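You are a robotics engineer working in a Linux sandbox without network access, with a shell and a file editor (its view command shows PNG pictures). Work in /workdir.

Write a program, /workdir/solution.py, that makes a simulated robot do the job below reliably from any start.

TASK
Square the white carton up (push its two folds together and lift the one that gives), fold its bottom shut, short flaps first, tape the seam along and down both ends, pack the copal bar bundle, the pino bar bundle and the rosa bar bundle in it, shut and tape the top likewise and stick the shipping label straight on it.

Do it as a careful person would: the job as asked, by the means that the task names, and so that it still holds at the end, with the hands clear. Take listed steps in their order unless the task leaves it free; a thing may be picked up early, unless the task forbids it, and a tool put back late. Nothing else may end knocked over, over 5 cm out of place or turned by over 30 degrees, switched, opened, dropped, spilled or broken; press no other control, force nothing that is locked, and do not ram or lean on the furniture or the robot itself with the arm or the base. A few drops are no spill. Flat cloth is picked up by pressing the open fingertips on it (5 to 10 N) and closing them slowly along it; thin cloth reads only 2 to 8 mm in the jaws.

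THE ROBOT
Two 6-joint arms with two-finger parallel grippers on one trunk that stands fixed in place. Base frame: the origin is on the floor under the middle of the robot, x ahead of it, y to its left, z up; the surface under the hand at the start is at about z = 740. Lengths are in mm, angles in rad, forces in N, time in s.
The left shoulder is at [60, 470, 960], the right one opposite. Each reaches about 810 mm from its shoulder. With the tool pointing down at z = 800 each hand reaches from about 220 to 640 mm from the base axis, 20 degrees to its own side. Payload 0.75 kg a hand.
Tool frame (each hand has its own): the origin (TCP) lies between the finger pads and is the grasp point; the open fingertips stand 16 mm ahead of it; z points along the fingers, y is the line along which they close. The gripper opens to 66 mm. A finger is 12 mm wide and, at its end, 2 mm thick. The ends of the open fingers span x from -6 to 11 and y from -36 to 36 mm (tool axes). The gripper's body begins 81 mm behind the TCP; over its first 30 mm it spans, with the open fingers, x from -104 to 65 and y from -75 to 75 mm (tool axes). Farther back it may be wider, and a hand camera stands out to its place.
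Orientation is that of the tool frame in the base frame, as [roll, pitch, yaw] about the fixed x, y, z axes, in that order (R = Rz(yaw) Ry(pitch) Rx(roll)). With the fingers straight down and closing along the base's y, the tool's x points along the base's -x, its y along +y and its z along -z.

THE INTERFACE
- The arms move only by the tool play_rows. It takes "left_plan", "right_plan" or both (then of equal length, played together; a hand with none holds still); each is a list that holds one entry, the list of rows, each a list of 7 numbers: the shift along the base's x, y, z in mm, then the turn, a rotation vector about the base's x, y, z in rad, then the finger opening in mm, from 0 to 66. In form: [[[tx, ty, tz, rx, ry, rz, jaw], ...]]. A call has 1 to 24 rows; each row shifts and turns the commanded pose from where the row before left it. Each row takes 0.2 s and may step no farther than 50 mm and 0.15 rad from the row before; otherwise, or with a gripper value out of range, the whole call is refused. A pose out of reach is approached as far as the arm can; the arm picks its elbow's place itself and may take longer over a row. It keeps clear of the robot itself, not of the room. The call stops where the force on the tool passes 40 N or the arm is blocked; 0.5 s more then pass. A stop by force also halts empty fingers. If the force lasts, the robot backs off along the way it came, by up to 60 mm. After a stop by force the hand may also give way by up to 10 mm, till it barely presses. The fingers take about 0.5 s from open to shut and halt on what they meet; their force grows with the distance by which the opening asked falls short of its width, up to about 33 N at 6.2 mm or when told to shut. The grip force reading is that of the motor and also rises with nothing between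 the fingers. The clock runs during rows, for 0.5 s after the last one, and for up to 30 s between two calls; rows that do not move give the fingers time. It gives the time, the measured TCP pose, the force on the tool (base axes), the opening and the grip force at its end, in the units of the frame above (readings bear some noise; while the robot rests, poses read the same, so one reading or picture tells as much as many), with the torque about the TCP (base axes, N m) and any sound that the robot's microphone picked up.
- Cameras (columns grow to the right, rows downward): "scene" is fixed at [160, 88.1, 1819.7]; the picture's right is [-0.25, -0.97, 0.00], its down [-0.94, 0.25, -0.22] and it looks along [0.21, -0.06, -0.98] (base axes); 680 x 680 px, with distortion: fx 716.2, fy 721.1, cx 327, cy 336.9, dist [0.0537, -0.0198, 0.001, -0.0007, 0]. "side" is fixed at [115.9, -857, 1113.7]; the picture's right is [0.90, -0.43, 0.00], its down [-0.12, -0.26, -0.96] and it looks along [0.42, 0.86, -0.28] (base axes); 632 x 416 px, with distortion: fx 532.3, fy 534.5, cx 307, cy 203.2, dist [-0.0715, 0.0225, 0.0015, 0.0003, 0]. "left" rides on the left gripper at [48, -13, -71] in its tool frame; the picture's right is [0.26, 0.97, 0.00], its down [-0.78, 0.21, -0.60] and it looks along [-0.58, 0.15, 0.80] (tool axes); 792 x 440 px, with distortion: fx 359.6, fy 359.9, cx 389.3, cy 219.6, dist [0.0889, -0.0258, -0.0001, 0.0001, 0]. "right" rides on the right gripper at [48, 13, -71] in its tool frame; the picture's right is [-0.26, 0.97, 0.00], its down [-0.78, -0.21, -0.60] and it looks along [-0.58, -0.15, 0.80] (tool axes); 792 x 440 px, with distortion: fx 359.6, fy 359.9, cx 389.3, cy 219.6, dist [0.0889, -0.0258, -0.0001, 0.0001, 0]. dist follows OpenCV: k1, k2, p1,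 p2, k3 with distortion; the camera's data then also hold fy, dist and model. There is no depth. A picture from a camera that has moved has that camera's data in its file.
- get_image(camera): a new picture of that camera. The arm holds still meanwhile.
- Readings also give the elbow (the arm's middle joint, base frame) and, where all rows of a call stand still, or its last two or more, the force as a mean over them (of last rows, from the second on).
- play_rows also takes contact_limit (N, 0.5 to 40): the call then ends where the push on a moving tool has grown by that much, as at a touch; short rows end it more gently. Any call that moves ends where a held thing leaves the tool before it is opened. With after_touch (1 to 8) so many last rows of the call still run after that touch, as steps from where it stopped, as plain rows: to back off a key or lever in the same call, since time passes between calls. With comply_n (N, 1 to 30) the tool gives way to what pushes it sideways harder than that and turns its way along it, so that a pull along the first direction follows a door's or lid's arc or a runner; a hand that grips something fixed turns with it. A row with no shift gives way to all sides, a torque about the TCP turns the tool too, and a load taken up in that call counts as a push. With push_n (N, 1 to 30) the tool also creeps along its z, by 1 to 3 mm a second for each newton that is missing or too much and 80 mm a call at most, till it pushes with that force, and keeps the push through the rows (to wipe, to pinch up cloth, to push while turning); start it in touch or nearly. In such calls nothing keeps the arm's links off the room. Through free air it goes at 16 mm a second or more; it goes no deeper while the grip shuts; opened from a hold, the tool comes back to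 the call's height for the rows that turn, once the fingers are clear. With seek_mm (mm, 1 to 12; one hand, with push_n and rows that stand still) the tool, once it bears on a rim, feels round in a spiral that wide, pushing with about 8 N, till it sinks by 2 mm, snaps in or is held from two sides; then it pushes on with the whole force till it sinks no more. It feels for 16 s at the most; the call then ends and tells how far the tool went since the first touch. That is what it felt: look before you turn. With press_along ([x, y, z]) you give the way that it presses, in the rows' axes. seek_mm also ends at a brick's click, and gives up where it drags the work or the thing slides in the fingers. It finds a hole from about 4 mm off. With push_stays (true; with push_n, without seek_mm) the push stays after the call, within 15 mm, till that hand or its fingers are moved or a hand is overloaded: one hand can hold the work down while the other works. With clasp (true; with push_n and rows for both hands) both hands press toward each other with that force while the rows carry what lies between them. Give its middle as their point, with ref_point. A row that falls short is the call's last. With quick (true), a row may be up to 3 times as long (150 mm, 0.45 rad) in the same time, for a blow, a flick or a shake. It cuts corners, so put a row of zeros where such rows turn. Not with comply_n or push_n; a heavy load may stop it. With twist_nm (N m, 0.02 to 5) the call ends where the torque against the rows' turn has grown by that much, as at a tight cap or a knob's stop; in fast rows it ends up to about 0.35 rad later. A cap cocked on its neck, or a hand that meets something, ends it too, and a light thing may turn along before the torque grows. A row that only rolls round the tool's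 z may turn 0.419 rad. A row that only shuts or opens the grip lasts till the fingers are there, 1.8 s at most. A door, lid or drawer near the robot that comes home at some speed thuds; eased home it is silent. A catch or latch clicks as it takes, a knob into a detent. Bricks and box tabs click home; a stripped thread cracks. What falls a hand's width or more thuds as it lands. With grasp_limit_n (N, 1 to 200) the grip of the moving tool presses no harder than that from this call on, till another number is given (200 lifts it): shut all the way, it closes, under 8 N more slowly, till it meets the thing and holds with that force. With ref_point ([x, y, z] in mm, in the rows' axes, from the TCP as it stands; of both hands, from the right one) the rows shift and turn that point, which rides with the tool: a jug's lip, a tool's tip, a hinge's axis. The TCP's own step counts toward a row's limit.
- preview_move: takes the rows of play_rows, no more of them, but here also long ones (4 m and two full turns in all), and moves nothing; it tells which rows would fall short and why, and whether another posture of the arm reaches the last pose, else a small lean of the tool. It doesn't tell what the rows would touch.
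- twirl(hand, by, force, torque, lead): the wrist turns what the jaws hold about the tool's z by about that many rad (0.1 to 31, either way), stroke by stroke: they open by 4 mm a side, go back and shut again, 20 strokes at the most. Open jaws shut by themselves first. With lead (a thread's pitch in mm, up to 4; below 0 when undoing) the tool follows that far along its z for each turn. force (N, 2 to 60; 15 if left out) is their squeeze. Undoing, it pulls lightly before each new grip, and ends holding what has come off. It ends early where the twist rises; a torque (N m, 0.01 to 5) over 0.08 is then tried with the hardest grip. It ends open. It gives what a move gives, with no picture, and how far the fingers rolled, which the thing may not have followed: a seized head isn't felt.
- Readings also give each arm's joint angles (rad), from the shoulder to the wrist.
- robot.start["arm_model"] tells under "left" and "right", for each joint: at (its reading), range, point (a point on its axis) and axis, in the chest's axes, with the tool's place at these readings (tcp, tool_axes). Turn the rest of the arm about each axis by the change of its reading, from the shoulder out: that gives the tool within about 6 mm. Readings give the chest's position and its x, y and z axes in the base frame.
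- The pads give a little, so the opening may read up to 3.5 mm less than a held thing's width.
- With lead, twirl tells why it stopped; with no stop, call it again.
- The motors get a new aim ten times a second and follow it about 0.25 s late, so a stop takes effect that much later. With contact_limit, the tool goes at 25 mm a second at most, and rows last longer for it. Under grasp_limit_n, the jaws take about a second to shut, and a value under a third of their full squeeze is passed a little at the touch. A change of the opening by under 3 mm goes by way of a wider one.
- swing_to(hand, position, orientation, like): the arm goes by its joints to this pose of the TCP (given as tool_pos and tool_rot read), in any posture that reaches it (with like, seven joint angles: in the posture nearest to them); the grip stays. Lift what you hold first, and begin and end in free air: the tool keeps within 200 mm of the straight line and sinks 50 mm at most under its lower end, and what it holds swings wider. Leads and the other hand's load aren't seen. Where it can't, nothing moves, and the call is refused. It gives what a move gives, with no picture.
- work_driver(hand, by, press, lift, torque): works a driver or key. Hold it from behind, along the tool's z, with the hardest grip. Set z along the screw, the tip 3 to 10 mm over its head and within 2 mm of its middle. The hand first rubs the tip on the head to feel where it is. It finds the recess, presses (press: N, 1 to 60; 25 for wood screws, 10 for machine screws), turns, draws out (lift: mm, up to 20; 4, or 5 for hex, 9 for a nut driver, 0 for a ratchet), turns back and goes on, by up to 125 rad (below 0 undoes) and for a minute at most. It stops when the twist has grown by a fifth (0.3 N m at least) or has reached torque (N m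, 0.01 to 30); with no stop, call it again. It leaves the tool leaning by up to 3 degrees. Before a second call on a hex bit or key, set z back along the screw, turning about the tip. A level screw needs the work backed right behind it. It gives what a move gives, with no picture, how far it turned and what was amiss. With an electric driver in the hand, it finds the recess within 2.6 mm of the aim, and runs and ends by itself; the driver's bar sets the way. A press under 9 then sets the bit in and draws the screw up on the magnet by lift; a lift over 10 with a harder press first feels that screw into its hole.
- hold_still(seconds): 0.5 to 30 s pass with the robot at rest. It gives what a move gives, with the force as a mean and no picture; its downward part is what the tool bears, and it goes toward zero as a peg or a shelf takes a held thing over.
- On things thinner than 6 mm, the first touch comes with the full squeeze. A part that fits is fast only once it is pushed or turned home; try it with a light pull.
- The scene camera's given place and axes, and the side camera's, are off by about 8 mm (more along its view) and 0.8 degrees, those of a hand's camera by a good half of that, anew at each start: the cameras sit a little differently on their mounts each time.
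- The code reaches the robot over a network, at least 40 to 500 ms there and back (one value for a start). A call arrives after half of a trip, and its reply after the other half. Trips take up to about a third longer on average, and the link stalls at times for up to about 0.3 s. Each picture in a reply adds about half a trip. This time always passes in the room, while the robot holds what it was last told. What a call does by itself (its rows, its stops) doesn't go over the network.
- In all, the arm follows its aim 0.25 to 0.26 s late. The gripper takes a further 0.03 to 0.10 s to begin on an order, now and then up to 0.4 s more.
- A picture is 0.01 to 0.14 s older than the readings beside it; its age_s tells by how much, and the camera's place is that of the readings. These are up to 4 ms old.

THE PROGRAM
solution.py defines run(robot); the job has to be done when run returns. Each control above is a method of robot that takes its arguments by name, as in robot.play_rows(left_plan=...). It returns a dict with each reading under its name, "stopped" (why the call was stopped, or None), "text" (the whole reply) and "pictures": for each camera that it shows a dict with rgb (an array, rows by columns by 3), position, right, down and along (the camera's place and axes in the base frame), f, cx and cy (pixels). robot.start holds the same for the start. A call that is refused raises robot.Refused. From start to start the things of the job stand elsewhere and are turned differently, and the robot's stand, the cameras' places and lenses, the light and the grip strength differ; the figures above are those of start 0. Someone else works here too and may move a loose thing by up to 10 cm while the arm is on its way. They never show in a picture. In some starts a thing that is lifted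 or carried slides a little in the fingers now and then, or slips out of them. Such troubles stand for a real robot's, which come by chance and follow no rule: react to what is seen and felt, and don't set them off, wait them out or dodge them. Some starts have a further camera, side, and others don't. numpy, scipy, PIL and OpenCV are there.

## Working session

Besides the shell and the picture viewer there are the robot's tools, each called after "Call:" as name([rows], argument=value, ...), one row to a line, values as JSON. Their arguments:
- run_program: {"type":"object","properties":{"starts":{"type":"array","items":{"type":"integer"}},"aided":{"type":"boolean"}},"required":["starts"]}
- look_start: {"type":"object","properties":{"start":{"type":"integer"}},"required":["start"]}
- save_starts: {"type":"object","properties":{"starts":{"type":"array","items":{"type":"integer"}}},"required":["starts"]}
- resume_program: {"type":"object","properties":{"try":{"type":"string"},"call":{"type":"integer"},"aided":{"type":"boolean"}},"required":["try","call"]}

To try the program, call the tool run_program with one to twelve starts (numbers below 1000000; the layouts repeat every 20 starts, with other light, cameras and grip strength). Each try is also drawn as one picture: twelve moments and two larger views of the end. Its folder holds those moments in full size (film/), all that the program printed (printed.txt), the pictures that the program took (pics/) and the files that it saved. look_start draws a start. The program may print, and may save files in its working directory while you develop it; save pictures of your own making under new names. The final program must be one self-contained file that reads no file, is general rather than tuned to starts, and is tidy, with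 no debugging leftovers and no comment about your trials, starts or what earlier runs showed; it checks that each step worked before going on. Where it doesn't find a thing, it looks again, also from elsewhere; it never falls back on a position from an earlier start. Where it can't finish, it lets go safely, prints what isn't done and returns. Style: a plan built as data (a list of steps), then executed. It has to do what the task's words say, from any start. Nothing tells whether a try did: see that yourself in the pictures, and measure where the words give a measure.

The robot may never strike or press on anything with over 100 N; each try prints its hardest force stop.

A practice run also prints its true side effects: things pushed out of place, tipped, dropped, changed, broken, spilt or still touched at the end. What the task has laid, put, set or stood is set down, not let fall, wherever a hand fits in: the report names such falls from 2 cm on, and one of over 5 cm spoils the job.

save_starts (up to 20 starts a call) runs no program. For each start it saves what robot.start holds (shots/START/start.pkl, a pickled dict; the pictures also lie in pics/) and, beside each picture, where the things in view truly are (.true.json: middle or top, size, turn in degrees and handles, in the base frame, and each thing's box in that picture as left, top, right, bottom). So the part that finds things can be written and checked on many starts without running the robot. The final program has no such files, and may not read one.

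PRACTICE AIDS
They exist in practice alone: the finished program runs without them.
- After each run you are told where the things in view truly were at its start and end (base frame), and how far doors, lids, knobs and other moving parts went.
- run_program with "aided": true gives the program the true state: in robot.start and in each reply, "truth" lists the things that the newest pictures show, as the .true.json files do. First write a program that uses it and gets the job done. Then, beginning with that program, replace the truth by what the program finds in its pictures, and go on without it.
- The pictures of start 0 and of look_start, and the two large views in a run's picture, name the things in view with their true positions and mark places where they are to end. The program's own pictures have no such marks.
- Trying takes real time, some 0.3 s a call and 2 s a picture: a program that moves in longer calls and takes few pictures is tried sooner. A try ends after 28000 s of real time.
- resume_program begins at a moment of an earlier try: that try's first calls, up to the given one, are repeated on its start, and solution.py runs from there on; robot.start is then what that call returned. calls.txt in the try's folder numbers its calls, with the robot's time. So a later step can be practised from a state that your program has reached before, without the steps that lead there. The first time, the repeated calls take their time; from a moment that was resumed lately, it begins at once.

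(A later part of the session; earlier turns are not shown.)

```bash
cd /workdir/dev; cat src/*.py
```

```text
"""Erect, pack, seal and label a folding carton with two arms.

Lengths are in mm and poses are (position, rotation matrix) in the base frame.
The job is the list of steps PLAN at the end of the file; run() executes it.
"""
import itertools

import cv2
import numpy as np
from scipy import ndimage
from scipy.optimize import least_squares
from scipy.spatial.transform import Rotation

X, Y, Z = np.eye(3)
TABLE = 740.0


class Trouble(Exception):
    """A step did not have its effect."""


# ---------------------------------------------------------------- geometry

def vec(*a):
    return np.array(a[0] if len(a) == 1 else a, float)


def norm(v):
    return np.linalg.norm(v, axis=-1)


def unit(v):
    return vec(v) / norm(v)[..., None]


def sin(deg):
    return np.sin(np.radians(deg))


def cos(deg):
    return np.cos(np.radians(deg))


def heading(deg):
    return vec(cos(deg), sin(deg), 0)


def yaw_of(v):
    return float(np.degrees(np.arctan2(v[1], v[0])))


def wrap(deg, period=360):
    return (deg + period / 2) % period - period / 2


def spin(rotvec):
    return Rotation.from_rotvec(rotvec).as_matrix()


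def rotvec(R):
    return Rotation.from_matrix(R).as_rotvec()


def turn(axis, deg):
    return spin(unit(axis) * np.radians(deg))


def frame(z, x):
    """The rotation with this z axis whose x axis lies nearest to x."""
    z = unit(z)
    x = unit(vec(x) - z * (z @ x))
    return np.stack([x, np.cross(z, x), z], 1)


def about_y(a):
    return vec([np.cos(a), 0, np.sin(a)], [0, 1, 0], [-np.sin(a), 0, np.cos(a)])


def about_z(a):
    return vec([np.cos(a), -np.sin(a), 0], [np.sin(a), np.cos(a), 0], [0, 0, 1])


# ---------------------------------------------------------------- arms

UPPER_ARM = vec(59.55, 0, 300)
FOREARM = 300.0
HAND = 199.8
TIP = 16.0
REACH = 598.0
JOINT_MIN = vec(-3.0, -1.7, 0.06, -3.0, 0.12, -3.02)
JOINT_MAX = vec(3.0, 1.19, 3.05, 3.0, 2.16, 3.02)
FRICTION = vec(3, 5, 5, 6, 4.5, 7) / 1000             # rad by which a joint stops short
LOAD_FRICTION = vec(0, 2.3, 1.2, 0, 0, 0) / 1000      # and more, per N m that it carries
COMPLIANCE = vec(5, 3.9, 1.7, 11, 4.5, 15) / 1000     # rad by which a joint yields per N m


class Arm:
    """Kinematics of one arm, with the joint offsets found by calibration."""

    def __init__(self, name, side):
        self.name = name
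        self.side = side
        self.shoulder = vec(60, 470 * side, 960)
        self.offsets = np.zeros(6)   # true joint angles minus their readings
        self.read = None             # joint readings
        self.aim = None              # pose that the robot is being told
        self.goal = None             # true pose that the hand is meant to have
        self.lead = np.zeros(6)      # way in which each joint last moved
        self.trim = np.zeros(6)
        self.jaw = 66.0
        self.push = np.zeros(3)      # force that the fingertips are meant to exert
        self.carried = 0.0, Z        # weight in the hand and its place in the tool frame

    def chain(self, q):
        """A point and the direction of each joint axis, and the tool pose."""
        s = -self.side
        upper = about_z(s * q[0]) @ about_y(q[1])
        elbow = self.shoulder + upper @ UPPER_ARM
        fore = upper @ about_y(q[2]) @ about_z(s * q[3])
        wrist = elbow + FOREARM * fore[:, 2]
        R = fore @ about_y(q[4]) @ about_z(s * q[5])
        points = vec(self.shoulder, self.shoulder, elbow, wrist, wrist, wrist)
        axes = vec(s * Z, upper[:, 1], upper[:, 1], s * fore[:, 2], fore[:, 1], s * R[:, 2])
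        return points, axes, (wrist + HAND * R[:, 2], R)

    def fk(self, q):
        return self.chain(q)[2]

    def ik(self, p, R):
        s = -self.side
        w = p - HAND * R[:, 2] - self.shoulder
        upper, d = norm(UPPER_ARM), np.clip(norm(w), 50, 605)
        pan, dip = np.arctan2(w[1], w[0]), np.arctan2(norm(w[:2]), w[2])
        lift = dip - np.arccos((upper**2 + d**2 - FOREARM**2) / (2 * upper * d))
        lift -= np.arctan2(UPPER_ARM[0], UPPER_ARM[2])
        fore = dip + np.arccos((FOREARM**2 + d**2 - upper**2) / (2 * FOREARM * d))
        M = (about_z(pan) @ about_y(fore)).T @ R
        return vec(s * pan, lift, fore - lift, s * np.arctan2(M[1, 2], M[0, 2]),
                   np.arccos(np.clip(M[2, 2], -1, 1)), s * np.arctan2(M[2, 1], -M[2, 0]))

    def slack(self, p, R):
        """How far a pose lies inside the arm's range, roughly in mm."""
        q = self.ik(p, R) - self.offsets
        stretch = norm(p - HAND * R[:, 2] - self.shoulder)
        return min(REACH - stretch, 300 * np.minimum(q - JOINT_MIN, JOINT_MAX - q).min())

    def load(self, q, push):
        """Torque on each joint from the weights and from a push of the fingertips."""
        points, axes, (p, R) = self.chain(q)
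        shoulder, elbow, wrist = points[1:4]
        forces = ((2, -7.8 * Z, 0.3 * shoulder + 0.7 * elbow), (3, -7.4 * Z, 0.35 * elbow + 0.65 * wrist),
                  (6, -7.3 * Z, wrist + R @ vec(-10, 0, 95)), (6, -push, p + TIP * R[:, 2]),
                  (6, -self.carried[0] * Z, p + R @ self.carried[1]))
        return sum((np.cross(at - points, force) * axes).sum(1) * (np.arange(6) < joints)
                   for joints, force, at in forces) / 1000

    @property
    def pose(self):
        return self.fk(self.read + self.offsets)

    @property
    def tip(self):
        p, R = self.pose
        return p + TIP * R[:, 2]

    def aim_for(self, p, R, push):
        """Take on a new goal; give the aim that makes up for the joints' friction and give."""
        q = self.ik(p, R)
        self.lead = np.clip(self.lead + (q - self.ik(*self.goal)) / 0.0015, -1, 1)
        self.goal, self.push = (p, R), push
        load = self.load(q, push)
        friction = FRICTION + LOAD_FRICTION * np.abs(load)
        return self.fk(q - self.offsets + self.trim + friction * self.lead - COMPLIANCE * load)


# ---------------------------------------------------------------- cameras

class View:
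    """A picture and the place from which it was taken."""

    def __init__(self, name, picture, arm):
        self.name, self.arm = name, arm
        self.rgb = np.ascontiguousarray(picture["rgb"], np.uint8)
        self.K = vec([picture["f"], 0, picture["cx"]],
                     [0, picture.get("fy", picture["f"]), picture["cy"]], [0, 0, 1])
        self.dist = vec(picture.get("dist", [0] * 5))
        self.p = vec(picture["position"])
        self.R = frame(picture["along"], picture["right"])
        self.mount = self.p, self.R
        if arm:
            self.read = arm.read
            p, R = arm.fk(arm.read)
            self.mount = R.T @ (self.p - p), R.T @ self.R

    def correct(self, error):
        """Apply the camera's mounting error and its arm's joint offsets."""
        self.p, self.R = self.mount[0] + error[:3], spin(error[3:]) @ self.mount[1]
        if self.arm:
            p, R = self.arm.fk(self.read + self.arm.offsets)
            self.p, self.R = p + R @ self.p, R @ self.R
        return self

    def bearings(self, pixels):
        n = cv2.undistortPoints(vec(pixels).reshape(-1, 1, 2), self.K, self.dist)[:, 0]
        return unit(np.c_[n, np.ones(len(n))])

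    def project(self, points):
        c = (points - self.p) @ self.R
        depth = np.maximum(c[..., 2], 1e-3)
        x, y = c[..., 0] / depth, c[..., 1] / depth
        k1, k2, p1, p2, k3 = self.dist
        r2 = np.minimum(x * x + y * y, 2.5)
        s = 1 + r2 * (k1 + r2 * (k2 + r2 * k3)) + 2 * np.clip(p1 * y + p2 * x, -0.1, 0.1)
        return np.stack([x * s + p2 * r2, y * s + p1 * r2], -1) * self.K.diagonal()[:2] + self.K[:2, 2]


def features(view):
    grey = cv2.cvtColor(view.rgb, cv2.COLOR_RGB2GRAY)
    grey = cv2.resize(grey, None, fx=2, fy=2, interpolation=cv2.INTER_CUBIC)
    keys, looks = cv2.SIFT_create(1500, contrastThreshold=0.015).detectAndCompute(grey, None)
    if len(keys) < 20:
        return None
    pixels = vec([k.pt for k in keys]) / 2 - 0.375
    return view.bearings(pixels), np.sqrt(looks / looks.sum(1, keepdims=True))


def shared_rays(a, b):
    """Bearings of the features that two pictures have in common."""
    score = a[1] @ b[1].T
    best = score.argmax(1)
    second, first = np.partition(score, -2, axis=1)[:, -2:].T
    keep = (1 - first < 0.56 * (1 - second)) & (score.argmax(0)[best] == np.arange(len(best)))
    ra, rb = a[0][keep], b[0][best[keep]]
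    if len(ra) < 15:
        return None
    _, agree = cv2.findEssentialMat(ra[:, :2] / ra[:, 2:], rb[:, :2] / rb[:, 2:], np.eye(3),
                                    cv2.RANSAC, 0.99, 1 / 400)
    if agree is None or np.count_nonzero(agree) < 14:
        return None
    pick = np.flatnonzero(agree)
    pick = pick[::len(pick) // 60 + 1]
    return ra[pick], rb[pick]


def fit_errors(views, arms):
    """Find the joint offsets and camera errors that make the rays of all views meet.

    Sets the arms' offsets; gives the errors by camera and the median miss in rad.
    """
    found = [features(v) for v in views]
    pairs = [(i, j, shared_rays(found[i], found[j]))
             for i, j in itertools.combinations(range(len(views)), 2) if found[i] and found[j]]
    pairs = [(np.full(len(r[0]), i), np.full(len(r[0]), j), *r) for i, j, r in pairs if r]
    if len(pairs) < len(views):
        raise Trouble("the pictures have too little in common")
    i, j, ra, rb = (np.concatenate(column) for column in zip(*pairs))
    names = sorted({v.name for v in views})
    joint_spread = vec(20, 5, 5, 40, 40, 40) / 1000

    def errors(x):
        for arm, z in zip(arms, x.reshape(-1, 6)):
            arm.offsets = z * joint_spread
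        on_hand = [arm.name for arm in arms]
        return {n: z * np.repeat([3, 0.006] if n in on_hand else [10, 0.012], 3)
                for n, z in zip(names, x.reshape(-1, 6)[len(arms):])}

    def misses(x):
        e = errors(x)
        p = vec([v.correct(e[v.name]).p for v in views])
        R = vec([v.R for v in views])
        a, b = np.einsum("nij,nj->ni", R[i], ra), np.einsum("nij,nj->ni", R[j], rb)
        na, nb = np.cross(p[j] - p[i], a), np.cross(p[j] - p[i], b)
        return (na * b).sum(1) / np.hypot(norm(na), norm(nb))

    x = np.zeros(6 * (len(arms) + len(names)))
    for scale in (0.06, 0.02, 0.008, 0.003, 0.0015, 0.001, 0.001, 0.001):
        r = misses(x)
        J = np.stack([(misses(x + 1e-4 * e) - r) / 1e-4 for e in np.eye(len(x))], 1)
        w = 0.1 / (scale**2 + r**2)
        x -= np.linalg.solve(J.T @ (J * w[:, None]) + np.eye(len(x)), J.T @ (r * w) + x)
    return errors(x), float(np.median(np.abs(misses(x))))


# ---------------------------------------------------------------- the robot

NO_PUSH = np.zeros(3)


class Way:
    """A waypoint of one hand: the TCP at p, or the fingertips at tip, or a shift by.

    Turn and jaw stay as they are if left out; the push ends unless it is given again.
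    """

    def __init__(self, p=None, R=None, jaw=None, tip=None, by=None, push=NO_PUSH, rows=1):
        self.p, self.R, self.jaw, self.tip, self.by = p, R, jaw, tip, by
        self.push, self.rows = push, rows

    def after(self, p, R, jaw, push):
        R = R if self.R is None else self.R
        if self.p is not None:
            p = self.p
        if self.tip is not None:
            p = self.tip - TIP * R[:, 2]
        if self.by is not None:
            p = p + self.by
        return p, R, jaw if self.jaw is None else self.jaw, push if self.push is None else self.push


def stay(rows=1, jaw=None):
    return Way(jaw=jaw, push=None, rows=rows)


class Rig:
    """The robot, moved and read in true coordinates."""

    def __init__(self, robot):
        self.robot = robot
        self.left, self.right = self.arms = Arm("left", 1), Arm("right", -1)
        self.fixed_cameras = [c for c in ("scene", "side") if c in robot.start["pictures"]]
        self.camera_errors = {}
        self.take(robot.start)
        self.rest_here()

    def take(self, reply):
        for arm in self.arms:
            R = Rotation.from_euler("xyz", reply[arm.name + "_tool_rot"]).as_matrix()
            arm.read = arm.ik(vec(reply[arm.name + "_tool_pos"]), R)
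            arm.width = reply[arm.name + "_gripper_width"]
            arm.force = vec(reply[arm.name + "_wrist_force"])

    def rest_here(self):
        for arm in self.arms:
            arm.aim, arm.goal, arm.push = arm.fk(arm.read), arm.pose, NO_PUSH

    def call(self, control, **arguments):
        reply = getattr(self.robot, control)(**arguments)
        self.take(reply)
        return reply

    def look(self, camera):
        picture = self.robot.get_image(camera=camera)["pictures"][camera]
        view = View(camera, picture, getattr(self, camera, None))
        return view.correct(self.camera_errors.get(camera, np.zeros(6)))

    def swing(self, arm, p, R):
        """Go to a pose by an absolute command, which also makes the aim known."""
        arm.aim = arm.aim_for(p, R, NO_PUSH)
        self.call("swing_to", hand=arm.name, position=arm.aim[0].tolist(),
                  orientation=Rotation.from_matrix(arm.aim[1]).as_euler("xyz").tolist(),
                  like=np.insert(arm.ik(*arm.aim), 2, 0).tolist())

    def play(self, paths, **options):
        """Follow {arm: [(p, R, jaw, push), ...]}, one entry a row."""
        for arm, path in paths.items():
            if min(arm.slack(*station[:2]) for station in path) < min(0, arm.slack(*arm.goal) - 1):
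                raise Trouble(f"the {arm.name} hand cannot reach there")
        rows = []
        for stations in zip(*paths.values()):
            steps = []
            for arm, (p, R, jaw, push) in zip(paths, stations):
                old, arm.aim, arm.jaw = arm.aim, arm.aim_for(p, R, push), jaw
                steps.append(np.r_[arm.aim[0] - old[0], rotvec(arm.aim[1] @ old[1].T), jaw])
            steps = vec(steps)
            parts = int(max(norm(steps[:, :3]).max() / 49, norm(steps[:, 3:6]).max() / 0.148)) + 1
            steps[:, :6] /= parts
            rows += [steps] * parts
        for first in range(0, len(rows), 24):
            plans = {arm.name + "_plan": [vec(rows[first:first + 24])[:, k].tolist()]
                     for k, arm in enumerate(paths)}
            reply = self.call("play_rows", **plans, **options)
            if reply["stopped"] or any("out of reach" in key for key in reply):
                self.rest_here()
                raise Trouble(f"a move was cut short ({reply['stopped'] or 'out of reach'})")

    def go(self, ways, speed=150, **options):
        """Move through {arm: [Way, ...]} in straight lines, the hands in step (speed in mm/s)."""
        paths = {arm: [(*arm.goal, arm.jaw, arm.push)] for arm in ways}
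        for leg in itertools.zip_longest(*ways.values(), fillvalue=stay()):
            ends = [(path[-1], way.after(*path[-1])) for path, way in zip(paths.values(), leg)]
            span = max(max(norm(b[0] - a[0]), 220 * norm(rotvec(b[1] @ a[1].T))) for a, b in ends)
            count = max(int(np.ceil(span / (0.2 * speed))), *(way.rows for way in leg))
            for path, (a, b) in zip(paths.values(), ends):
                path += [(a[0] + t * (b[0] - a[0]), spin(t * rotvec(b[1] @ a[1].T)) @ a[1],
                          b[2], a[3] + t * (b[3] - a[3])) for t in np.arange(1, count + 1) / count]
        self.play({arm: path[1:] for arm, path in paths.items()}, **options)

    def travel(self, ways):
        """Move to {arm: Way} through free air, turning the joints evenly."""
        ends = {arm: way.after(*arm.goal, arm.jaw, NO_PUSH) for arm, way in ways.items()}
        joints = {arm: (arm.ik(*arm.goal), arm.ik(*end[:2])) for arm, end in ends.items()}
        count = int(max(norm((b - a) * [1.3, 1.3, 1, 0.8, 1, 0.8]) for a, b in joints.values()) / 0.13) + 2
        paths = {arm: [] for arm in ways}
        for arm, (a, b) in joints.items():
            for t in np.arange(1, count + 1) / count:
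                p, R = arm.fk(a + t * (b - a))
                p[2] = max(p[2], arm.goal[0][2] + t * (ends[arm][0][2] - arm.goal[0][2]))
                paths[arm].append((p, R, *ends[arm][2:]))
        self.play(paths)

    def settle(self, *arms):
        """Trim away what the free hands still miss their goals by."""
        self.go({arm: [stay()] for arm in arms})
        for arm in arms:
            miss = arm.ik(*arm.goal) - arm.offsets - arm.read
            off = np.abs(miss) > 0.0015
            arm.trim += miss * off
            arm.lead = np.where(off, np.sign(miss), arm.lead)
        self.go({arm: [stay(2)] for arm in arms})

    def feel_down(self, arms, depth=9):
        """Lower the hands bit by bit till they rest on something; give their tips' heights."""
        heights = {}
        for _ in range(int(depth / 1.5)):
            self.go({arm: [Way(by=-1.5 * Z)] for arm in arms if arm not in heights})
            for arm in arms:
                lag = arm.pose[0][2] - arm.goal[0][2]
                if arm.force[2] + 2 * lag > 12 and arm.force[2] > 4:
                    heights.setdefault(arm, arm.tip[2])
            if len(heights) == len(arms):
                break
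        return [heights.get(arm, arm.tip[2]) for arm in arms]


# ---------------------------------------------------------------- steps

DOWN = frame(-Z, -X)
WORK_MIDDLE = vec(560, -110, 780)
SURVEY = ((460, 160, 1080, 30), (260, 320, 1000, -10), (260, 140, 1100, -170),
          (340, 240, 1020, -100), (450, 300, 950, -120), (280, 480, 960, -40))


def gaze(arm, p, target, roll):
    """The tool rotation at p that shows the target in the hand's camera, beside the fingers."""
    R = frame(target - p, -Z) @ turn(Z, roll * arm.side)
    return R @ frame(vec(-0.35, 0.09 * arm.side, 0.93), X).T


def parked(arm):
    return vec(320, 500 * arm.side, 1060), DOWN


def calibrate(job):
    """Look at the bench from several postures and find the errors of joints and cameras."""
    rig, views = job.rig, []
    for arm in rig.arms:
        rig.swing(arm, vec(380, 200 * arm.side - 40, 1060), DOWN)
    for x, y, z, roll in SURVEY:
        places = {arm: vec(x, y * arm.side - 40, z) for arm in rig.arms}
        rig.travel({arm: Way(p, gaze(arm, p, WORK_MIDDLE, roll), 66) for arm, p in places.items()})
        rig.call("hold_still", seconds=0.5)
        views += [rig.look(arm.name) for arm in rig.arms]
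    rig.travel({arm: Way(*parked(arm)) for arm in rig.arms})
    views += [rig.look(camera) for camera in rig.fixed_cameras]
    goals = [arm.ik(*arm.goal) - arm.offsets for arm in rig.arms]
    rig.camera_errors, miss = fit_errors(views, rig.arms)
    for arm, q in zip(rig.arms, goals):
        arm.goal = arm.fk(q + arm.offsets)
    if miss > 0.002:
        raise Trouble("the pictures do not agree")
```

```bash
cd /workdir/dev; cat harness.py aid.py; cat mk.py dry.py
```

```text
# ================================================================ DEV HARNESS
import os, pickle, time, builtins, glob, traceback
np.set_printoptions(suppress=True,precision=1,linewidth=220)
T0=time.time()
def log(*a):
    if os.getcwd().startswith('/workdir/runs'):
        with open('out.txt','a') as f: builtins.print(*a,file=f)
    else: builtins.print(*a)
I=lambda v:np.round(v).astype(int)
SHIFT=vec(10.5,-4,0)
class Spy:
    def __init__(s,robot): s.r=robot; s.start=robot.start; s.Refused=robot.Refused; s.n=0; s.truth={}; s.time=s.start.get('time',0); s.note(s.start)
    def note(s,r):
        s.time=r.get('time',s.time)
        for t in r.get('truth',[]): s.truth[t['name'].replace('white carton ','')]=dict(t,n=s.n,**{k:(vec(t[k])+SHIFT).tolist() for k in('centre','handles','pivot','top') if k in t})
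    def __getattr__(s,k):
        def f(**a):
            r=getattr(s.r,k)(**a); s.n+=1; s.note(r); return r
        return f
class DevRig(Rig):
    verbose=False
    def call(s,control,**a):
        r=Rig.call(s,control,**a); s.reply=r
        if r.get('heard'): log('   heard',r['heard'])
        ext={k:v for k,v in r.items() if not k.startswith(('heard','left_','right_','chest','text','time','truth','pictures','stopped in','stops so')) and v and 'joints allow' not in k}
        if ext or s.verbose: s.say(control[:5],ext or '')
        with open('log.pkl','ab') as f: pickle.dump(dict(n=s.robot.n,time=r['time'],control=control,args=a,truth=dict(s.robot.truth),arms={x.name:dict(vars(x),trim=x.trim.copy(),torque=r[x.name+'_ft_torque']) for x in s.arms}),f)
        return r
    def look(s,c):
        v=Rig.look(s,c)
        with open('views.pkl','ab') as f: pickle.dump(dict(n=s.robot.n,name=c,p=v.p,R=v.R,K=v.K,dist=v.dist,truth=dict(s.robot.truth),arms={x.name:dict(vars(x)) for x in s.arms}),f)
        return v
    def say(s,tag,*x,arms=None):
        log(f"#{s.robot.n} {s.robot.time:.0f}s {tag}",*[f"| {a.name[0]} {I(a.tip)} e{I(a.pose[0]-a.goal[0])} r{I(np.degrees(rotvec(a.pose[1]@a.goal[1].T)))} F{I(a.force)} w{a.width:.0f}" for a in arms or s.arms],*x)
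    def thing(s,n):
        t=s.robot.truth.get(n)
        if t: log('   ',n,{k:t[k] for k in ('centre','yaw','tilt','foot_top_z','handles') if k in t},'' if t['n']==s.robot.n else 'OLD')
    def carton(s,*arms,tag=''):
        T=s.robot.truth; n=s.robot.n; o=f'#{n} {tag}'
        for a in arms: o+=f" {a.name[0]}{I(a.tip)} e{I(a.pose[0]-a.goal[0])} F{I(a.force)}"
        if 'white carton' not in T: return log(o)
        f=lambda e:' '.join(str(int(T[k+' '+e+' flap']['now'])) if T.get(k+' '+e+' flap',{}).get('n')==n else '-' for k in('left','right','front','back'))
        c,u,k=true_box(s); w=max((T[k] for k in('left wall','right wall') if k in T),key=lambda t:t['n'])['now']
        log(o,f"box{I(c)} y{yaw_of(u):.0f} k{np.degrees(np.arcsin(np.clip(k[2],-1,1))):.0f} wall {w:.0f} bot({f('bottom')}) top({f('top')})"); return w
def freeze(o):
    if isinstance(o,Arm): return ('ARM',o.name)
    if isinstance(o,View): return None
    if type(o).__name__ in globals() and hasattr(o,'__dict__') and not isinstance(o,np.ndarray): return ('OBJ',type(o).__name__,{k:freeze(v) for k,v in vars(o).items() if k!='rig'})
    if type(o) is dict: return {k:freeze(v) for k,v in o.items()}
    if type(o) is list: return [freeze(v) for v in o]
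    return o
def thaw(o,rig):
    if type(o) is tuple and len(o)>1 and isinstance(o[0],str):
        if o[0]=='ARM': return getattr(rig,o[1])
        if o[0]=='OBJ':
            c=globals()[o[1]]; x=c.__new__(c); x.__dict__.update(thaw(o[2],rig)); return x
    if type(o) is dict: return {k:thaw(v,rig) for k,v in o.items()}
    if type(o) is list: return [thaw(v,rig) for v in o]
    return o
def mark(job,name):
    rig=job.rig; sp=rig.robot
    pickle.dump(dict(n=sp.n,truth=sp.truth,arms=[vars(a) for a in rig.arms],rig=dict(fixed_cameras=rig.fixed_cameras,camera_errors=rig.camera_errors),job=freeze(job)),open(f'mark_{name}.pkl','wb'))
    log(f'== {name} call {sp.n} t={sp.time:.0f} real={time.time()-T0:.0f}')
def dev_job(robot):
    sp=Spy(robot)
    if not RESUME: return Job(DevRig(sp))
    m=pickle.load(open(RESUME,'rb')); rig=DevRig.__new__(DevRig); rig.robot=sp; rig.left,rig.right=rig.arms=Arm('left',1),Arm('right',-1)
    for a,d in zip(rig.arms,m['arms']): a.__dict__.update(d)
    rig.__dict__.update(m['rig']); sp.n=m['n']; sp.truth=m['truth']; job=Job(rig); job.__dict__.update(thaw(m['job'],rig).__dict__); return job
if 'Job' not in globals():
    class Job:
        def __init__(s,rig): s.rig=rig
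def run(robot):
    job=dev_job(robot)
    try: experiment(job,job.rig,job.rig.left,job.rig.right)
    except Exception as e: log('EXC',repr(e),[f'{f.name}:{f.line[:70]}' for f in traceback.extract_tb(e.__traceback__)[1:] if f.name not in('go','play')]); job.rig.say('FAIL'); job.rig.carton()
def readlog(run,name='log.pkl'):
    out=[]
    with open(glob.glob(f'/workdir/runs/{run}*/{name}')[0] if '_' not in run else f'/workdir/runs/{run}/{name}','rb') as f:
        while True:
            try: out.append(pickle.load(f))
            except EOFError: return out
def true_flat(g):
    c=g.robot.truth['white carton']; u=heading(c['yaw']); return vec(*c['centre'][:2],TABLE),u,np.cross(Z,u)
def true_box(g):
    """centre, long axis, tube axis (to the top) from the freshest truth"""
    T=g.robot.truth; n=max(t['n'] for k,t in T.items() if 'wall' in k or 'flap' in k); F={k:t for k,t in T.items() if t['n']==n}; M={}
    for s,(a,b) in dict(left=(-106.8,0),right=(106.8,0),front=(0,-66.8),back=(0,66.8)).items():
        k=s+' wall' if s!='front' else 'white carton'
        if k in F: M[(a,0,b)]=F[k]['centre']
        for e,sg in(('top',1),('bottom',-1)):
            if f'{s} {e} flap' in F: M[(a,sg*(44 if a else 48),b)]=F[f'{s} {e} flap']['pivot']
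    if max((T[k] for k in('left wall','right wall') if k in T),key=lambda t:t['n'])['now']<60: return true_flat(g)
    m,p=vec(list(M)),vec(list(M.values())); Q=Rotation.align_vectors(p-p.mean(0),m-m.mean(0))[0].as_matrix()
    return p.mean(0)-Q@m.mean(0),Q[:,0],Q[:,1]
def true_stand(g):
    c,u,k=true_box(g); u=unit(u*[1,1,0]); u=u*np.sign(u@vec(1,-1,0)); return vec(c[0],c[1],TABLE),u,np.cross(Z,u)
def leaning(toward,tilt,x):
    return frame(toward*sin(tilt)-Z*cos(tilt),x)
def x_roll(g,c1,y1):
    R=g.right; o,u,v=true_flat(g); y0=yaw_of(u); phi=35
    def at(t,back=0,lift=0,**k):
        a=90*t; u=heading(y0+(y1-180-y0)*t); B=turn(u,-a)@frame(Z,u); c=o+(c1-o)*t+Z*(68.6*cos(a)+113*sin(a)+lift)
        Q=B@frame(vec(0,sin(phi),-cos(phi)),-Y); return Way(tip=c+B@vec(106.8,-86,-4)-back*Q[:,2],R=Q,**k)
    w=at(0,75,jaw=36)
    g.travel({g.left:Way(*parked(g.left)),R:Way(tip=w.tip+Z*70,R=w.R,jaw=36)})
    g.go({R:[w,at(0),stay(),stay(3,jaw=0)]},speed=90)
    g.go({R:[at(t,lift=1+4*t) for t in np.arange(1,11)/10]+[stay()]},speed=150); g.carton(R)
    g.go({R:[stay(3,jaw=30),at(1,60,15),Way(by=Z*50)]}); g.carton()
def x_short(g,H):
    L,R=g.arms; o,u,n=true_stand(g)
    Q={L:leaning(u,25,Z),R:leaning(-u,5,-n)}; D={L:-u,R:u}
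    def F(a,th,r,f=0,up=0):
        d=D[a]; m=d*cos(th)+Z*sin(th)
        return Way(tip=o+d*106.8+Z*(H-4+up)+d*up*.4*(a is L)+r*(Z*cos(th)-d*sin(th))+(2*m+Q[a][:,0]*6*np.clip((th-60)/20,-1,1) if a is L else 4*m),R=Q[a],jaw=0,push=-m*f)
    g.travel({a:F(a,-18,50,0,70) for a in g.arms})
    g.go({a:[F(a,-18,50)] for a in g.arms})
    g.go({a:[F(a,t,48,min(4,t/10)) for t in(0,20,40,60,75,90)] for a in g.arms},speed=70); g.carton(L,R)
    g.go({a:[F(a,t,42,5) for t in(105,120,138)]+[stay()] for a in g.arms},speed=70); g.carton(L,R)
    g.go({a:[F(a,t,42,5) for t in(155,)]+[stay()] for a in g.arms},speed=40); g.carton(L,R)
    g.call('hold_still',seconds=10); g.look('side')
    g.go({a:[F(a,115,45,2),F(a,90,45),F(a,90,45,0,110)] for a in g.arms}); g.carton()
def x_long(g,H,s=-20):
    L,R=g.arms; o,u,n=true_stand(g); h=heading(yaw_of(u)-35)
    def FL(th,roll,f=0,up=0):
        Q=turn(h,-roll)@leaning(h,35,-Z); m=n*cos(th)+Z*sin(th)
        return Way(tip=o+u*s+n*66.8+Z*(H+up)+44*(Z*cos(th)-n*sin(th))+6*m-Q[:,1]*28,R=Q,jaw=54,push=-m*f)
    def FR(th,f=0,up=0):
        m=-n*cos(th)+Z*sin(th)
        return Way(tip=o+u*s-n*66.8+Z*(H+up)+44*(Z*cos(th)+n*sin(th))+6*m,R=leaning(n,40,Z),jaw=0,push=-m*f)
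    g.travel({L:FL(-18,22,0,70),R:FR(-18,0,70)})
    g.go({L:[FL(-18,22)],R:[FR(-18)]})
    for ts in((0,20,40),(60,75,90,90)):
        g.go({L:[FL(t,22,min(7,t/6)) for t in ts],R:[FR(t,min(7,t/6)) for t in ts]},speed=60); g.carton(L,R)
    g.go({L:[FL(90,5,7),FL(90,0,16),stay()]},speed=80); g.carton(L,R)
    g.go({R:[Way(by=Z*20-n*20),Way(by=Z*70-n*70)]}); g.carton(L)
def x_place(g,H,o2,y2):
    R=g.right; o,u,v=true_stand(g)
    grip=lambda o,u,h:dict(tip=o-np.cross(Z,u)*66.8+Z*(H+h),R=frame(-Z,-u))
    g.travel({R:Way(**grip(o,u,125),jaw=40)})
    g.go({R:[Way(**grip(o,u,-10)),stay(4,jaw=0)]},speed=120); g.carton(R); u2=heading(y2)
    g.go({R:[Way(by=Z*8),Way(**grip(o2,u2,-2)),Way(**grip(o2,u2,-10),rows=3),stay(3,jaw=30)]},speed=100); g.carton(R)
    g.go({R:[Way(by=Z*110)]})
ROLLER=vec(235,-34.5,0)
GRIP_P,GRIP_R=vec(27,0,-16),leaning(X,53,Z)
def gun_way(P,T,lean,**k):
    G=frame(np.cross(Z,T),-Z*cos(lean)-T*sin(lean)); return Way(P+G@(GRIP_P-ROLLER),G@GRIP_R,**k)
def gun_say(g,tag=''):
    R=g.right; t=g.robot.truth.get('red tape gun'); p,Q=R.pose; G=Q@GRIP_R.T; o=p-G@GRIP_P
    log(tag,'gun',[I((vec(x)-o)@G) for x in(t['handles'][0],t['centre'])] if t['n']==g.robot.n else 'unseen','w',R.width)
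def x_gun(g,job):
    R=g.right; g.travel({R:Way(vec(380,-470,1000),DOWN,50)}); g.look('right'); t=g.robot.truth['red tape gun']; G=frame(Z,heading(t['yaw'])); p=vec(t["handles"][0])+G@vec(40,0,-6)
    Q=max((frame(-Z,heading(t['yaw']+d)) for d in(0,-3,3,-6,6,-9,9)),key=lambda Q:min(2,R.slack(p,Q))); gx=Q[:,0]
    job.gun=p,Q
    g.travel({R:Way(p+Z*110,Q)}); g.go({R:[Way(p+Z*15),Way(p,rows=3),stay()]}); g.thing('red tape gun')
    g.go({R:[stay(5,jaw=0)]}); g.thing('red tape gun'); R.carried=3.5,GRIP_R.T@(vec(105,15,0)-GRIP_P)
    g.go({R:[Way(p+200*(Z*sin(a)+gx*(1-cos(a))*.5)) for a in(15,30,45,60)]+[Way(p+Z*270)]},speed=100); gun_say(g)
    sg=np.sign(R.read[5])
    g.go({R:[Way(R=turn(Z,sg*a)@Q) for a in(45,90)]}); gx=R.goal[1][:,0]
    g.go({R:[Way(R=leaning(gx,40,Z)),stay(3)]}); gun_say(g)
    g.go({R:[Way(R=leaning(gx,0,gx))]}); gun_say(g)
def gun_fix(g):
    global GRIP_P,GRIP_R
    R=g.right; t=g.robot.truth['red tape gun']; assert t['n']==g.robot.n; p,Q=R.pose; h,c=[(vec(x)-p)@Q for x in(t['handles'][0],t['centre'])]
    d=c-h; psi=np.degrees(np.arctan2(d[2],d[0])); GRIP_R=leaning(X,psi,Z); GRIP_P=vec(94.3,16,0)-GRIP_R@c; log('grip',GRIP_P,round(psi))
def x_ungun(g,job):
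    R=g.right; p,Q=job.gun; gx=Q[:,0]; p=p-gx*8
    g.travel({R:Way(p+Z*260+gx*80,Q)})
    g.go({R:[Way(p+205*(Z*sin(a)+gx*(1-cos(a)))+Z*a*.5) for a in(55,45,35,25,15,7,0)]+[stay()]},speed=80); g.thing('red tape gun'); g.carton(R); R.carried=0,Z
    g.go({R:[stay(4,jaw=50),Way(by=Z*120)]}); g.thing('red tape gun')
def peek(g,a,p,target,rolls=range(-180,180,20)):
    Q=max((gaze(a,p,target,r) for r in rolls),key=lambda Q:min(40,a.slack(p,Q))-10*abs(a.ik(p,Q)[5])); g.travel({a:Way(p,Q,66)}); g.call('hold_still',seconds=.5); return g.look(a.name)
#!/usr/bin/env python3
# mk.py exp.py [RUN mark]  -> builds solution.py (and dev/lib.py)
import sys,glob,pickle,py_compile,os,time
os.chdir('/workdir/dev'); a=sys.argv[1:]; R=None
src=''.join(open(f).read() for f in sorted(glob.glob('src/*.py')))
if len(a)>1:
    R=glob.glob(f'/workdir/runs/{a[1]}{"" if "_" in a[1] else "*"}/mark_{a[2]}.pkl')[0]; print('resume',R.split('/')[3],'call',pickle.load(open(R,'rb'))['n'])
lib=src+f'RESUME={R!r}\n'+open('harness.py').read()+open('aid.py').read()
open('lib.py','w').write(lib)
if a: open('../solution.py','w').write(lib+open(a[0]).read()); py_compile.compile('../solution.py',doraise=True)
print(time.strftime('%d %H:%M'))
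# dry.py [START]: kinematic dry run of solution.py
import sys,os; sys.path.insert(0,'/workdir'); sys.path.insert(0,'/workdir/dev')
import solution as S, cam, numpy as np
os.makedirs('/tmp/dry',exist_ok=True); os.chdir('/tmp/dry'); os.system('rm -f *.pkl')
class Fake:
    class Refused(Exception): pass
    def __init__(s,a=0):
        s.start=cam.start(int(a)); s.start['truth']=list(cam.truth(int(a)).values()); s.r={k:v for k,v in s.start.items() if k not in('truth','arm_model')}; s.r['stopped']=None
    def out(s,t):
        for a in JOB.rig.arms:
            p,R=a.fk(a.ik(*a.goal)-a.offsets); s.r[a.name+'_tool_pos']=p; s.r[a.name+'_tool_rot']=S.Rotation.from_matrix(R).as_euler('xyz'); s.r[a.name+'_gripper_width']=a.jaw
        s.r['time']+=t; return dict(s.r)
    def play_rows(s,**k): return s.out(len((k.get('left_plan') or k['right_plan'])[0])*.2+.8)
    def swing_to(s,**k): return s.out(3)
    def hold_still(s,seconds): return s.out(seconds+.3)
    def get_image(s,camera): return {'pictures':{camera:s.start['pictures'].get(camera,s.start['pictures']['scene'])}}
S.fit_errors=lambda v,a:({},0); S.DevRig.carton=S.DevRig.thing=lambda *a,**k:90
if '-v' not in sys.argv: S.DevRig.say=lambda *a,**k:None
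import traceback
def play(s,paths,**k):
    for arm,path in paths.items():
        sl=[arm.slack(p,R) for p,R,*_ in path]; i=np.argmin(sl)
        if sl[i]<5: print('SLACK',round(sl[i]),arm.name,path[i][0],np.round(arm.ik(*path[i][:2]),2).tolist(),[f.line[:90] for f in traceback.extract_stack() if f.name not in('go','travel','play','settle')][-1])
    old=S.Arm.slack; S.Arm.slack=lambda *a:1; S.Rig.play(s,paths,**k); S.Arm.slack=old
S.DevRig.play=play
if os.environ.get('ST'):
    x,y,a=map(float,os.environ['ST'].split(',')); S.true_stand=lambda g:(S.vec(x,y,740),S.heading(a),S.heading(a+90))
JOB=S.dev_job(Fake(*[a for a in sys.argv[1:] if a!='-v'])); S.experiment(JOB,JOB.rig,JOB.rig.left,JOB.rig.right); print('time',round(JOB.rig.robot.time))
```

```bash
cd /workdir/dev; for f in e21.py e23.py e35.py e37.py show.py vw.py o cam.py loc.py; do echo "#### $f"; cat $f; done; ls ../runs | tail -20; ls ../shots
```

```text
#### e21.py
def experiment(job,g,L,R):
    for a,P,z in ((R,vec(440,-370,TABLE),-Z*cos(25)+X*sin(25)),(L,vec(420,330,TABLE),-Z*cos(35)-Y*sin(35)),(L,vec(225,20,TABLE),-Z*cos(25)-X*sin(25))):
        Q=frame(z,-X)
        g.travel({a:Way(tip=P+Z*130,R=Q,jaw=0)}); g.go({a:[Way(tip=P+Z*12)]})
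        for h in np.arange(5,-8,-1.5):
            g.go({a:[Way(tip=P+Z*h)]},speed=15)
            if a.force[2]>12: break
        g.verbose=True; r=unit((P-a.shoulder)*[1,1,0]); t=np.cross(Z,r)
        for d in (-Z,-Z+t*5,-Z+t*10,-Z-t*5,-Z-t*10,-Z,-Z+r*2,-Z-r*2,-Z*2.5,Z*10):
            try: g.go({a:[Way(tip=P+Z*h+d),Way()]},speed=30)
            except Trouble: pass
        g.verbose=False; g.go({a:[Way(by=Z*130)]})
    g.travel({L:Way(vec(350,200,950),DOWN)})
    o,u,v=true_flat(g); g.carton(); P=o+u*65+Z*12
    g.travel({R:Way(tip=P+Z*100,R=frame(-Z,-v),jaw=66)}); g.go({R:[Way(tip=P+Z*10)]}); g.verbose=True
    g.go({R:[Way(tip=P-Z*5),Way()]},speed=30); g.carton()
    g.go({R:[Way(tip=P-Z*5+[-40,-20,0],R=turn(Z,-20)@frame(-Z,-v)),Way()]},speed=60); g.carton()
    g.go({R:[Way(tip=P-Z*5+[-20,-30,0],R=turn(Z,-2)@frame(-Z,-v)),Way()]},speed=60); g.carton()
    g.go({R:[Way(by=Z*80)]}); g.carton(); mark(job,'flat')
#### e23.py
def experiment(job,g,L,R):
    o,u,v=true_flat(g); o=o-v*15
    QL,QR=leaning(u,33,-v),leaning(-u,25,-v); A=o-u*107; C=o+u*237
    g.travel({L:Way(tip=A-u*7+Z*90,R=QL,jaw=0),R:Way(tip=C+u*7+Z*90,R=QR,jaw=0)})
    g.go({L:[Way(tip=A-u*7+Z*16),Way(by=-Z*12,rows=3)],R:[Way(tip=C+u*7+Z*16),Way(by=-Z*12)]})
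    A[2],C[2]=g.feel_down([L,R]); g.carton(L,R); C[2]+=5.5
    g.go({L:[Way(tip=A-u*7+Z*.7),Way(tip=A+u*2+Z*.7),stay()],R:[Way(tip=C+u*7),Way(tip=C-u*2)]},speed=15); g.carton(L,R)
    g.go({L:[Way(tip=A,push=u*24-Z*5,rows=5)],R:[Way(tip=C,push=-u*24)]},speed=25); g.carton(L,R)
    arc=lambda a,fu,fz:Way(tip=C+u*130*(cos(a)-1)+Z*130*(sin(a)-sin(2)),push=-u*fu-Z*fz)
    g.go({R:[arc(10,24,-2),stay()]},speed=25); g.carton(R)
    g.go({R:[arc(20,14,-2),arc(32,10,-2)],L:[Way(push=u*14-Z*5),Way(push=u*10-Z*5)]},speed=40); assert g.carton(L,R)>15
    g.go({R:[arc(45,9,0),arc(60,8,2),arc(72,7,6),arc(84,5,14)],L:[Way(push=u*f-Z*4) for f in(9,8,6,2)]},speed=50); g.carton(R)
    g.go({L:[Way(by=Z*35-u*12),Way(by=Z*130-u*110)]}); g.carton(R)
    g.go({R:[arc(98,3,14),arc(110,1,13),arc(122,0,12),arc(134,0,11),stay()]},speed=50); g.carton(R)
    g.call('hold_still',seconds=8)
    g.go({R:[arc(120,0,8),arc(105,0,5),arc(97,0,0),Way(by=u*8+Z*25)]},speed=60); assert g.carton()>80; mark(job,'square')
    o,u,v=true_flat(g); P=o-v*18+Z*108
    QL,QR=leaning(u,72,-Z),leaning(-u,80,-Z)
    g.travel({L:Way(tip=P-u*135+Z*70,R=QL,jaw=0),R:Way(tip=P+u*135+Z*70,R=QR,jaw=36)})
    g.go({L:[Way(tip=P-u*122)],R:[Way(tip=P+u*122)]})
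    def both(P,a,f=7):
        return Way(tip=P-u*110,push=u*f),Way(tip=P+u*110,R=turn(u,-a)@leaning(-u,90-10*cos(a),-Z),push=-u*f)
    def run2(ws,**k): g.go(dict(zip((L,R),zip(*ws))),**k); g.carton(L,R)
    run2([both(P,0,0),both(P,0),both(P,0)],speed=30)
    run2([both(P+Z*25,0),both(P+Z*55,15)],speed=60)
    run2([both(P+Z*h+v*a*0.65,a) for h,a in((75,30),(85,45),(80,60),(65,75),(40,90))],speed=90)
    P=P+v*58.5+Z*23
    run2([both(P,90),both(P,90,0)],speed=30)
    g.go({L:[Way(by=-u*20),Way(by=Z*130-u*80)],R:[Way(by=u*20),Way(by=Z*160+u*30)]}); g.carton(); assert true_box(g)[2][2]<-0.9; mark(job,'stand')
    g.look('scene'); o,u,v=true_stand(g); log(o,u)
    grip=lambda o,u,h:dict(tip=o-np.cross(Z,u)*66.8+Z*h,R=frame(-Z,-u))
    g.travel({R:Way(**grip(o,u,290),jaw=36)})
    g.go({R:[Way(**grip(o,u,146)),stay(3,jaw=0)]},speed=120); g.carton(R)
    o2,u2=vec(365,-170,TABLE),heading(-22)
    g.go({R:[Way(by=Z*12),Way(**grip(o2,u2,158)),Way(**grip(o2,u2,146),rows=3),stay(3,jaw=30)]},speed=100); g.carton(R)
    g.go({R:[Way(by=Z*110)]}); g.look('scene'); o,u,v=true_stand(g); log(o,u); mark(job,'placed')
    for d in (u,-u):
        H=o+d*106.8+Z*157; Q=frame(-Z,-v); F=lambda s,h:Way(tip=H-d*s+Z*h,R=Q,jaw=0)
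        g.go({R:[F(-20,95),F(-13,58)]})
        for s,h in((8,40),(30,18),(38,3),(38,60),(38,3),(28,-22),(36,3),(36,70)):
            g.go({R:[F(s,h),stay()]},speed=45); g.carton(R)
    g.look('scene'); g.carton(); mark(job,'short')
#### e35.py
def experiment(job,g,L,R):
    x_gun(g,job); o,u,n=true_stand(g); T=-u
    W=lambda s,h,lean,ft=0,fz=0,**k:gun_way(o+T*s+Z*(163+h),T,lean,push=T*ft+Z*fz,**k)
    last=[vec(-150,30,5,0,0)]
    def do(*ks,speed=40):
        ws=[]
        for k in ks:
            k=np.r_[k,0,0][:5]; d=k-last[0]; m=int(max(norm(d[:2])/(.2*speed),abs(d[2])/5,norm(d[3:])/2))+1
            ws+=[W(*x) for x in np.linspace(last[0],k,m+1)[1:]]; last[0]=k
        g.go({R:ws+[stay()]},speed=240); p,Q=R.pose; G=Q@GRIP_R.T; P=p+G@(ROLLER-GRIP_P)-o; B=vec(T,n,Z)
        t=g.robot.truth['red tape gun']; h,c=vec(t['handles'][0]),vec(t['centre']); d=unit(c-h); e=unit(np.cross(G[:,2],d)); P2=h+d*225.9-e*73.3-o
        g.carton(tag=f'roller{I(B@P-[0,0,163])} true{I(B@P2-[0,0,163])} w{R.width} F{I(B@R.force)} L{I(B@L.force)}')
    g.travel({R:W(-150,30,5)}); g.go({R:[stay(2)]}); gun_fix(g); do((-138,-48,-3),speed=100)
    do((-120,-48,-3),(-119,-48,-3,4))
    do((-119,-40,-3,4,2),(-119,0,-3,4,2),(-117,13,-3,2,2))
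    do((-108,13,-3,2,0),(-102,11,-3,2,-4)); g.look('side')
    do((-50,11,-12,3,-6))
    P=o+n*54+T*20+Z*168; Q=leaning(heading(yaw_of(u)-60),48,-Z)
    g.go({L:[Way(by=Z*25),Way(tip=P+Z*25,R=Q,jaw=0),Way(tip=P+Z*2),Way(tip=P,push=-Z*12,rows=2)]},speed=90); g.carton(L)
    do((30,11,-12,3,-6),(95,11,10,3,-5))
    do((100,11,55,0,-2))
    do((112,11,55,2,-2),(119,6,55,1,-2),(121,-3,55,0,-2),(119,-12,55,-4,-2),speed=25)
    do((119,-46,55,-5,-2)); g.look('side'); mark(job,'down')
    for l in(35,20,5):
        do((108.6+max(12,30*cos(30+l))-1,-46,l,-4,-2),speed=60); g.look('side')
    do((170,-46,5)); g.look('side'); do((190,60,5),speed=100); g.go({R:[Way(by=-n*150-T*60)]}); g.look('scene'); g.look('side'); mark(job,'cut')
#### e37.py
def experiment(job,g,L,R):
    g.go({L:[Way(by=Z*30),Way(by=Z*60+Y*100)]}); x_ungun(g,job); mark(job,'back')
    o,u,n=true_stand(g)
    peek(g,L,o-u*150+n*110+Z*220,o-u*108+Z*130)
    peek(g,L,o-u*220+n*30+Z*250,o-u*108+Z*130)
    peek(g,R,o+u*190-n*130+Z*200,o+u*108+Z*130)
#### show.py
import sys
from cam import *
# show.py run cols scale [filters...]
run=glob.glob(f'/workdir/runs/{sys.argv[1]}*')[0]; cols=int(sys.argv[2]); sc=float(sys.argv[3]); flt=sys.argv[4:]
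fs=[f for f in sorted(glob.glob(run+'/pics/*.png')) if '/000_' not in f and (not flt or any(x in f.split('/')[-1] for x in flt))]
if flt and flt[0]=='film': fs=sorted(glob.glob(run+'/film/*.png'))
ims=[]
for f in fs:
    im=cv2.resize(np.array(Image.open(f).convert('RGB')),None,fx=sc,fy=sc,interpolation=cv2.INTER_AREA if sc<1 else cv2.INTER_CUBIC)
    im=(255*(im/255.)**0.8).astype(np.uint8)
    cv2.putText(im,f.split('/')[-1][:-4],(4,16),0,0.5,(255,255,0),1); ims.append(im)
grid(ims,cols,'/workdir/v/a.jpg'); print(len(ims))
#### vw.py
from lib import *
from cam import grid
from PIL import Image
def views(run):
    """calibrated Views of a run, with .truth"""
    d=glob.glob(f'/workdir/runs/{run}*')[0]; rec=readlog(os.path.basename(d),'views.pkl'); fs=sorted(glob.glob(d+'/pics/*.png'),key=lambda f:int(os.path.basename(f).split('_')[0]))[-len(rec):]; out=[]
    for r,f in zip(rec,fs):
        assert r['name'] in f,(r['name'],f)
        v=View.__new__(View); v.__dict__.update(r); v.rgb=np.array(Image.open(f).convert('RGB')); v.file=f; v.arm=None
        if v.name in r['arms']: v.arm=Arm.__new__(Arm); v.arm.__dict__.update(r['arms'][v.name])
        out.append(v)
    return out
def plane(v,o,a,b,ra,rb,s=1):
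    A,B=np.meshgrid(np.arange(*ra,s),np.arange(rb[1],rb[0],-s)); uv=v.project(o+A[...,None]*a+B[...,None]*b).astype(np.float32)
    return cv2.remap(v.rgb,uv[...,0],uv[...,1],cv2.INTER_CUBIC)
def crop(v,P,r,k):
    x,y=I(v.project(P)); im=np.pad(v.rgb,((r,r),(r,r),(0,0)))[max(y,0):max(y,0)+2*r,max(x,0):max(x,0)+2*r]; return cv2.resize(im,None,fx=k,fy=k,interpolation=cv2.INTER_CUBIC)
def out(ims,cols,gamma=.75): grid([(255*(i/255.)**gamma).astype(np.uint8) for i in ims],cols,'/workdir/v/a.jpg')
#### o
#!/bin/bash
date +%H:%M; for f in /workdir/runs/$1*/out.txt; do echo "--- $(basename $(dirname $f))"; sed 's/  */ /g; s/\[ /[/g; s/None/-/g; s/, /,/g; s/play_ //' $f | cut -c1-${2:-220}; done
#### cam.py
import numpy as np, cv2, json, pickle, glob
from PIL import Image
def project(p, P):
    P=np.asarray(P,float)
    d=P-np.asarray(p['position'])
    z=d@np.asarray(p['along']); x=d@np.asarray(p['right'])/z; y=d@np.asarray(p['down'])/z
    k1,k2,p1,p2,k3=p.get('dist',[0]*5)
    r2=x*x+y*y; r2=np.minimum(r2,2.5); s=1+k1*r2+k2*r2*r2+k3*r2**3
    xd=x*s+2*p1*x*y+p2*(r2+2*x*x); yd=y*s+p1*(r2+2*y*y)+2*p2*x*y
    uv=np.stack([p['cx']+p['f']*xd,p['cy']+p.get('fy',p['f'])*yd],-1)
    uv[z<1]=-1e4
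    return uv
def ray(p,uv):
    uv=np.asarray(uv,float).reshape(-1,1,2)
    K=np.array([[p['f'],0,p['cx']],[0,p.get('fy',p['f']),p['cy']],[0,0,1]])
    n=cv2.undistortPoints(uv,K,np.asarray(p.get('dist',[0]*5),float)).reshape(-1,2)
    return n[:,:1]*np.asarray(p['right'])+n[:,1:]*np.asarray(p['down'])+np.asarray(p['along'])
def hit(p,uv,z):
    d=ray(p,uv); o=np.asarray(p['position'])
    return o+d*((z-o[2])/d[:,2:])
def ortho(p,z=740,x=(120,800),y=(-700,500),s=1):
    xs=np.arange(x[1],x[0],-s); ys=np.arange(y[1],y[0],-s)
    P=np.stack(np.broadcast_arrays(xs[:,None],ys[None,:],z),-1)
    uv=project(p,P).astype(np.float32)
    return cv2.remap(p['rgb'],uv[...,0],uv[...,1],cv2.INTER_CUBIC)
def load(f):
    p=json.load(open(f[:-4]+'.json')); p['rgb']=np.array(Image.open(f).convert('RGB')); return p
def start(i): return pickle.load(open(f'/workdir/shots/{i}/start.pkl','rb'))
def truth(i):
    T={}
    for f in glob.glob(f'/workdir/shots/{i}/pics/*.true.json'):
        for t in json.load(open(f))['things']: T[t['name']]=t
    return T
def grid(ims,cols,out,q=88):
    h=max(i.shape[0] for i in ims); w=max(i.shape[1] for i in ims)
    rows=(len(ims)+cols-1)//cols
    W=np.zeros((rows*h,cols*w,3),np.uint8)
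    for k,i in enumerate(ims):
        if i.ndim==2: i=np.stack([i]*3,-1)
        W[(k//cols)*h:(k//cols)*h+i.shape[0],(k%cols)*w:(k%cols)*w+i.shape[1]]=i
    Image.fromarray(W).save(out,quality=q)
#### loc.py
from vw import *
import sys
def calviews(run):
    V=views(run); m=pickle.load(open(glob.glob(f'/workdir/runs/{run}*/mark_cal.pkl')[0],'rb')); out=[]
    for v in V:
        if v.n>m['n']: continue
        e=m['rig']['camera_errors'][v.name]
        if v.arm:
            p,R=v.arm.fk(v.arm.read+v.arm.offsets); v.mount=R.T@(v.p-p),R.T@v.R; v.read=v.arm.read; v.arm.offsets=m['arms'][v.name=='right']['offsets']
        else: v.mount=v.p,v.R
        out.append(v.correct(e))
    return out,m
def match(a,b):
    s=a[1]@b[1].T; best=s.argmax(1); s2,s1=np.partition(s,-2,axis=1)[:,-2:].T
    k=np.flatnonzero((1-s1<.6*(1-s2))&(s.argmax(0)[best]==np.arange(len(best)))); return k,best[k]
def pointmap(V):
    F=[features(v) for v in V]; M=[{} for v in V]
    for i,j in itertools.combinations(range(len(V)),2):
        if not(F[i] and F[j]): continue
        a,b=match(F[i],F[j]); ra,rb=F[i][0][a]@V[i].R.T,F[j][0][b]@V[j].R.T; n=np.cross(ra,rb); d=V[j].p-V[i].p; nn=(n*n).sum(1)
        ta=(np.cross(d,rb)*n).sum(1)/nn; tb=(np.cross(d,ra)*n).sum(1)/nn; A=V[i].p+ra*ta[:,None]; B=V[j].p+rb*tb[:,None]
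        for k in np.flatnonzero((norm(A-B)<1.5)&(nn>.1)&(ta>50)&(tb>50)):
            M[i].setdefault(a[k],[]).append((A[k]+B[k])/2); M[j].setdefault(b[k],[]).append((A[k]+B[k])/2)
    return [(vec([np.median(m[k],0) for k in m]),f[1][list(m)]) for m,f in zip(M,F) if len(m)>5]
def locate(v,M):
    f=features(v); P=[];B=[]
    for m in M:
        a,b=match(f,m); P+=list(m[0][b]); B+=list(f[0][a])
    P,B=vec(P),vec(B)
    if len(P)<10: return None
    res=lambda x:(unit((P-v.p-x[:3])@(spin(x[3:]/1000)@v.R))-B)
    k=norm(res(np.zeros(6)))<.1; P,B=P[k],B[k]
    if len(P)<10: return None
    x=np.zeros(6)
    for s in(.01,.002): x=least_squares(lambda x:res(x).ravel(),x,loss='cauchy',f_scale=s).x
    return x,(norm(res(x))<.004).sum()
if __name__=='__main__':
    V,m=calviews(sys.argv[1]); print([I(a['offsets']*1000) for a in m['arms']],{k:np.r_[e[:3],e[3:]*1000] for k,e in m['rig']['camera_errors'].items()}); M=pointmap(V)
    for v in V+[v for r in sys.argv[2:] for v in views(r) if v.arm]:
        r=locate(v,M)
        if r: x=r[0]; print(v.file[14:],x,r[1],'tip err',x[:3]+np.cross(x[3:]/1000,v.arm.tip-v.p) if v.arm else '')
019_start12
019_start2
020_start11
020_start4
021_start4
022_start4
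023_start4
024_start4
025_start4
026_start4
027_start4
028_start4
029_start4
030_start4
031_start4
032_start4
033_start4
034_start4
035_start4
036_start4
0
1
10
11
12
13
14
15
16
17
18
19
2
3
4
5
6
7
8
9
```

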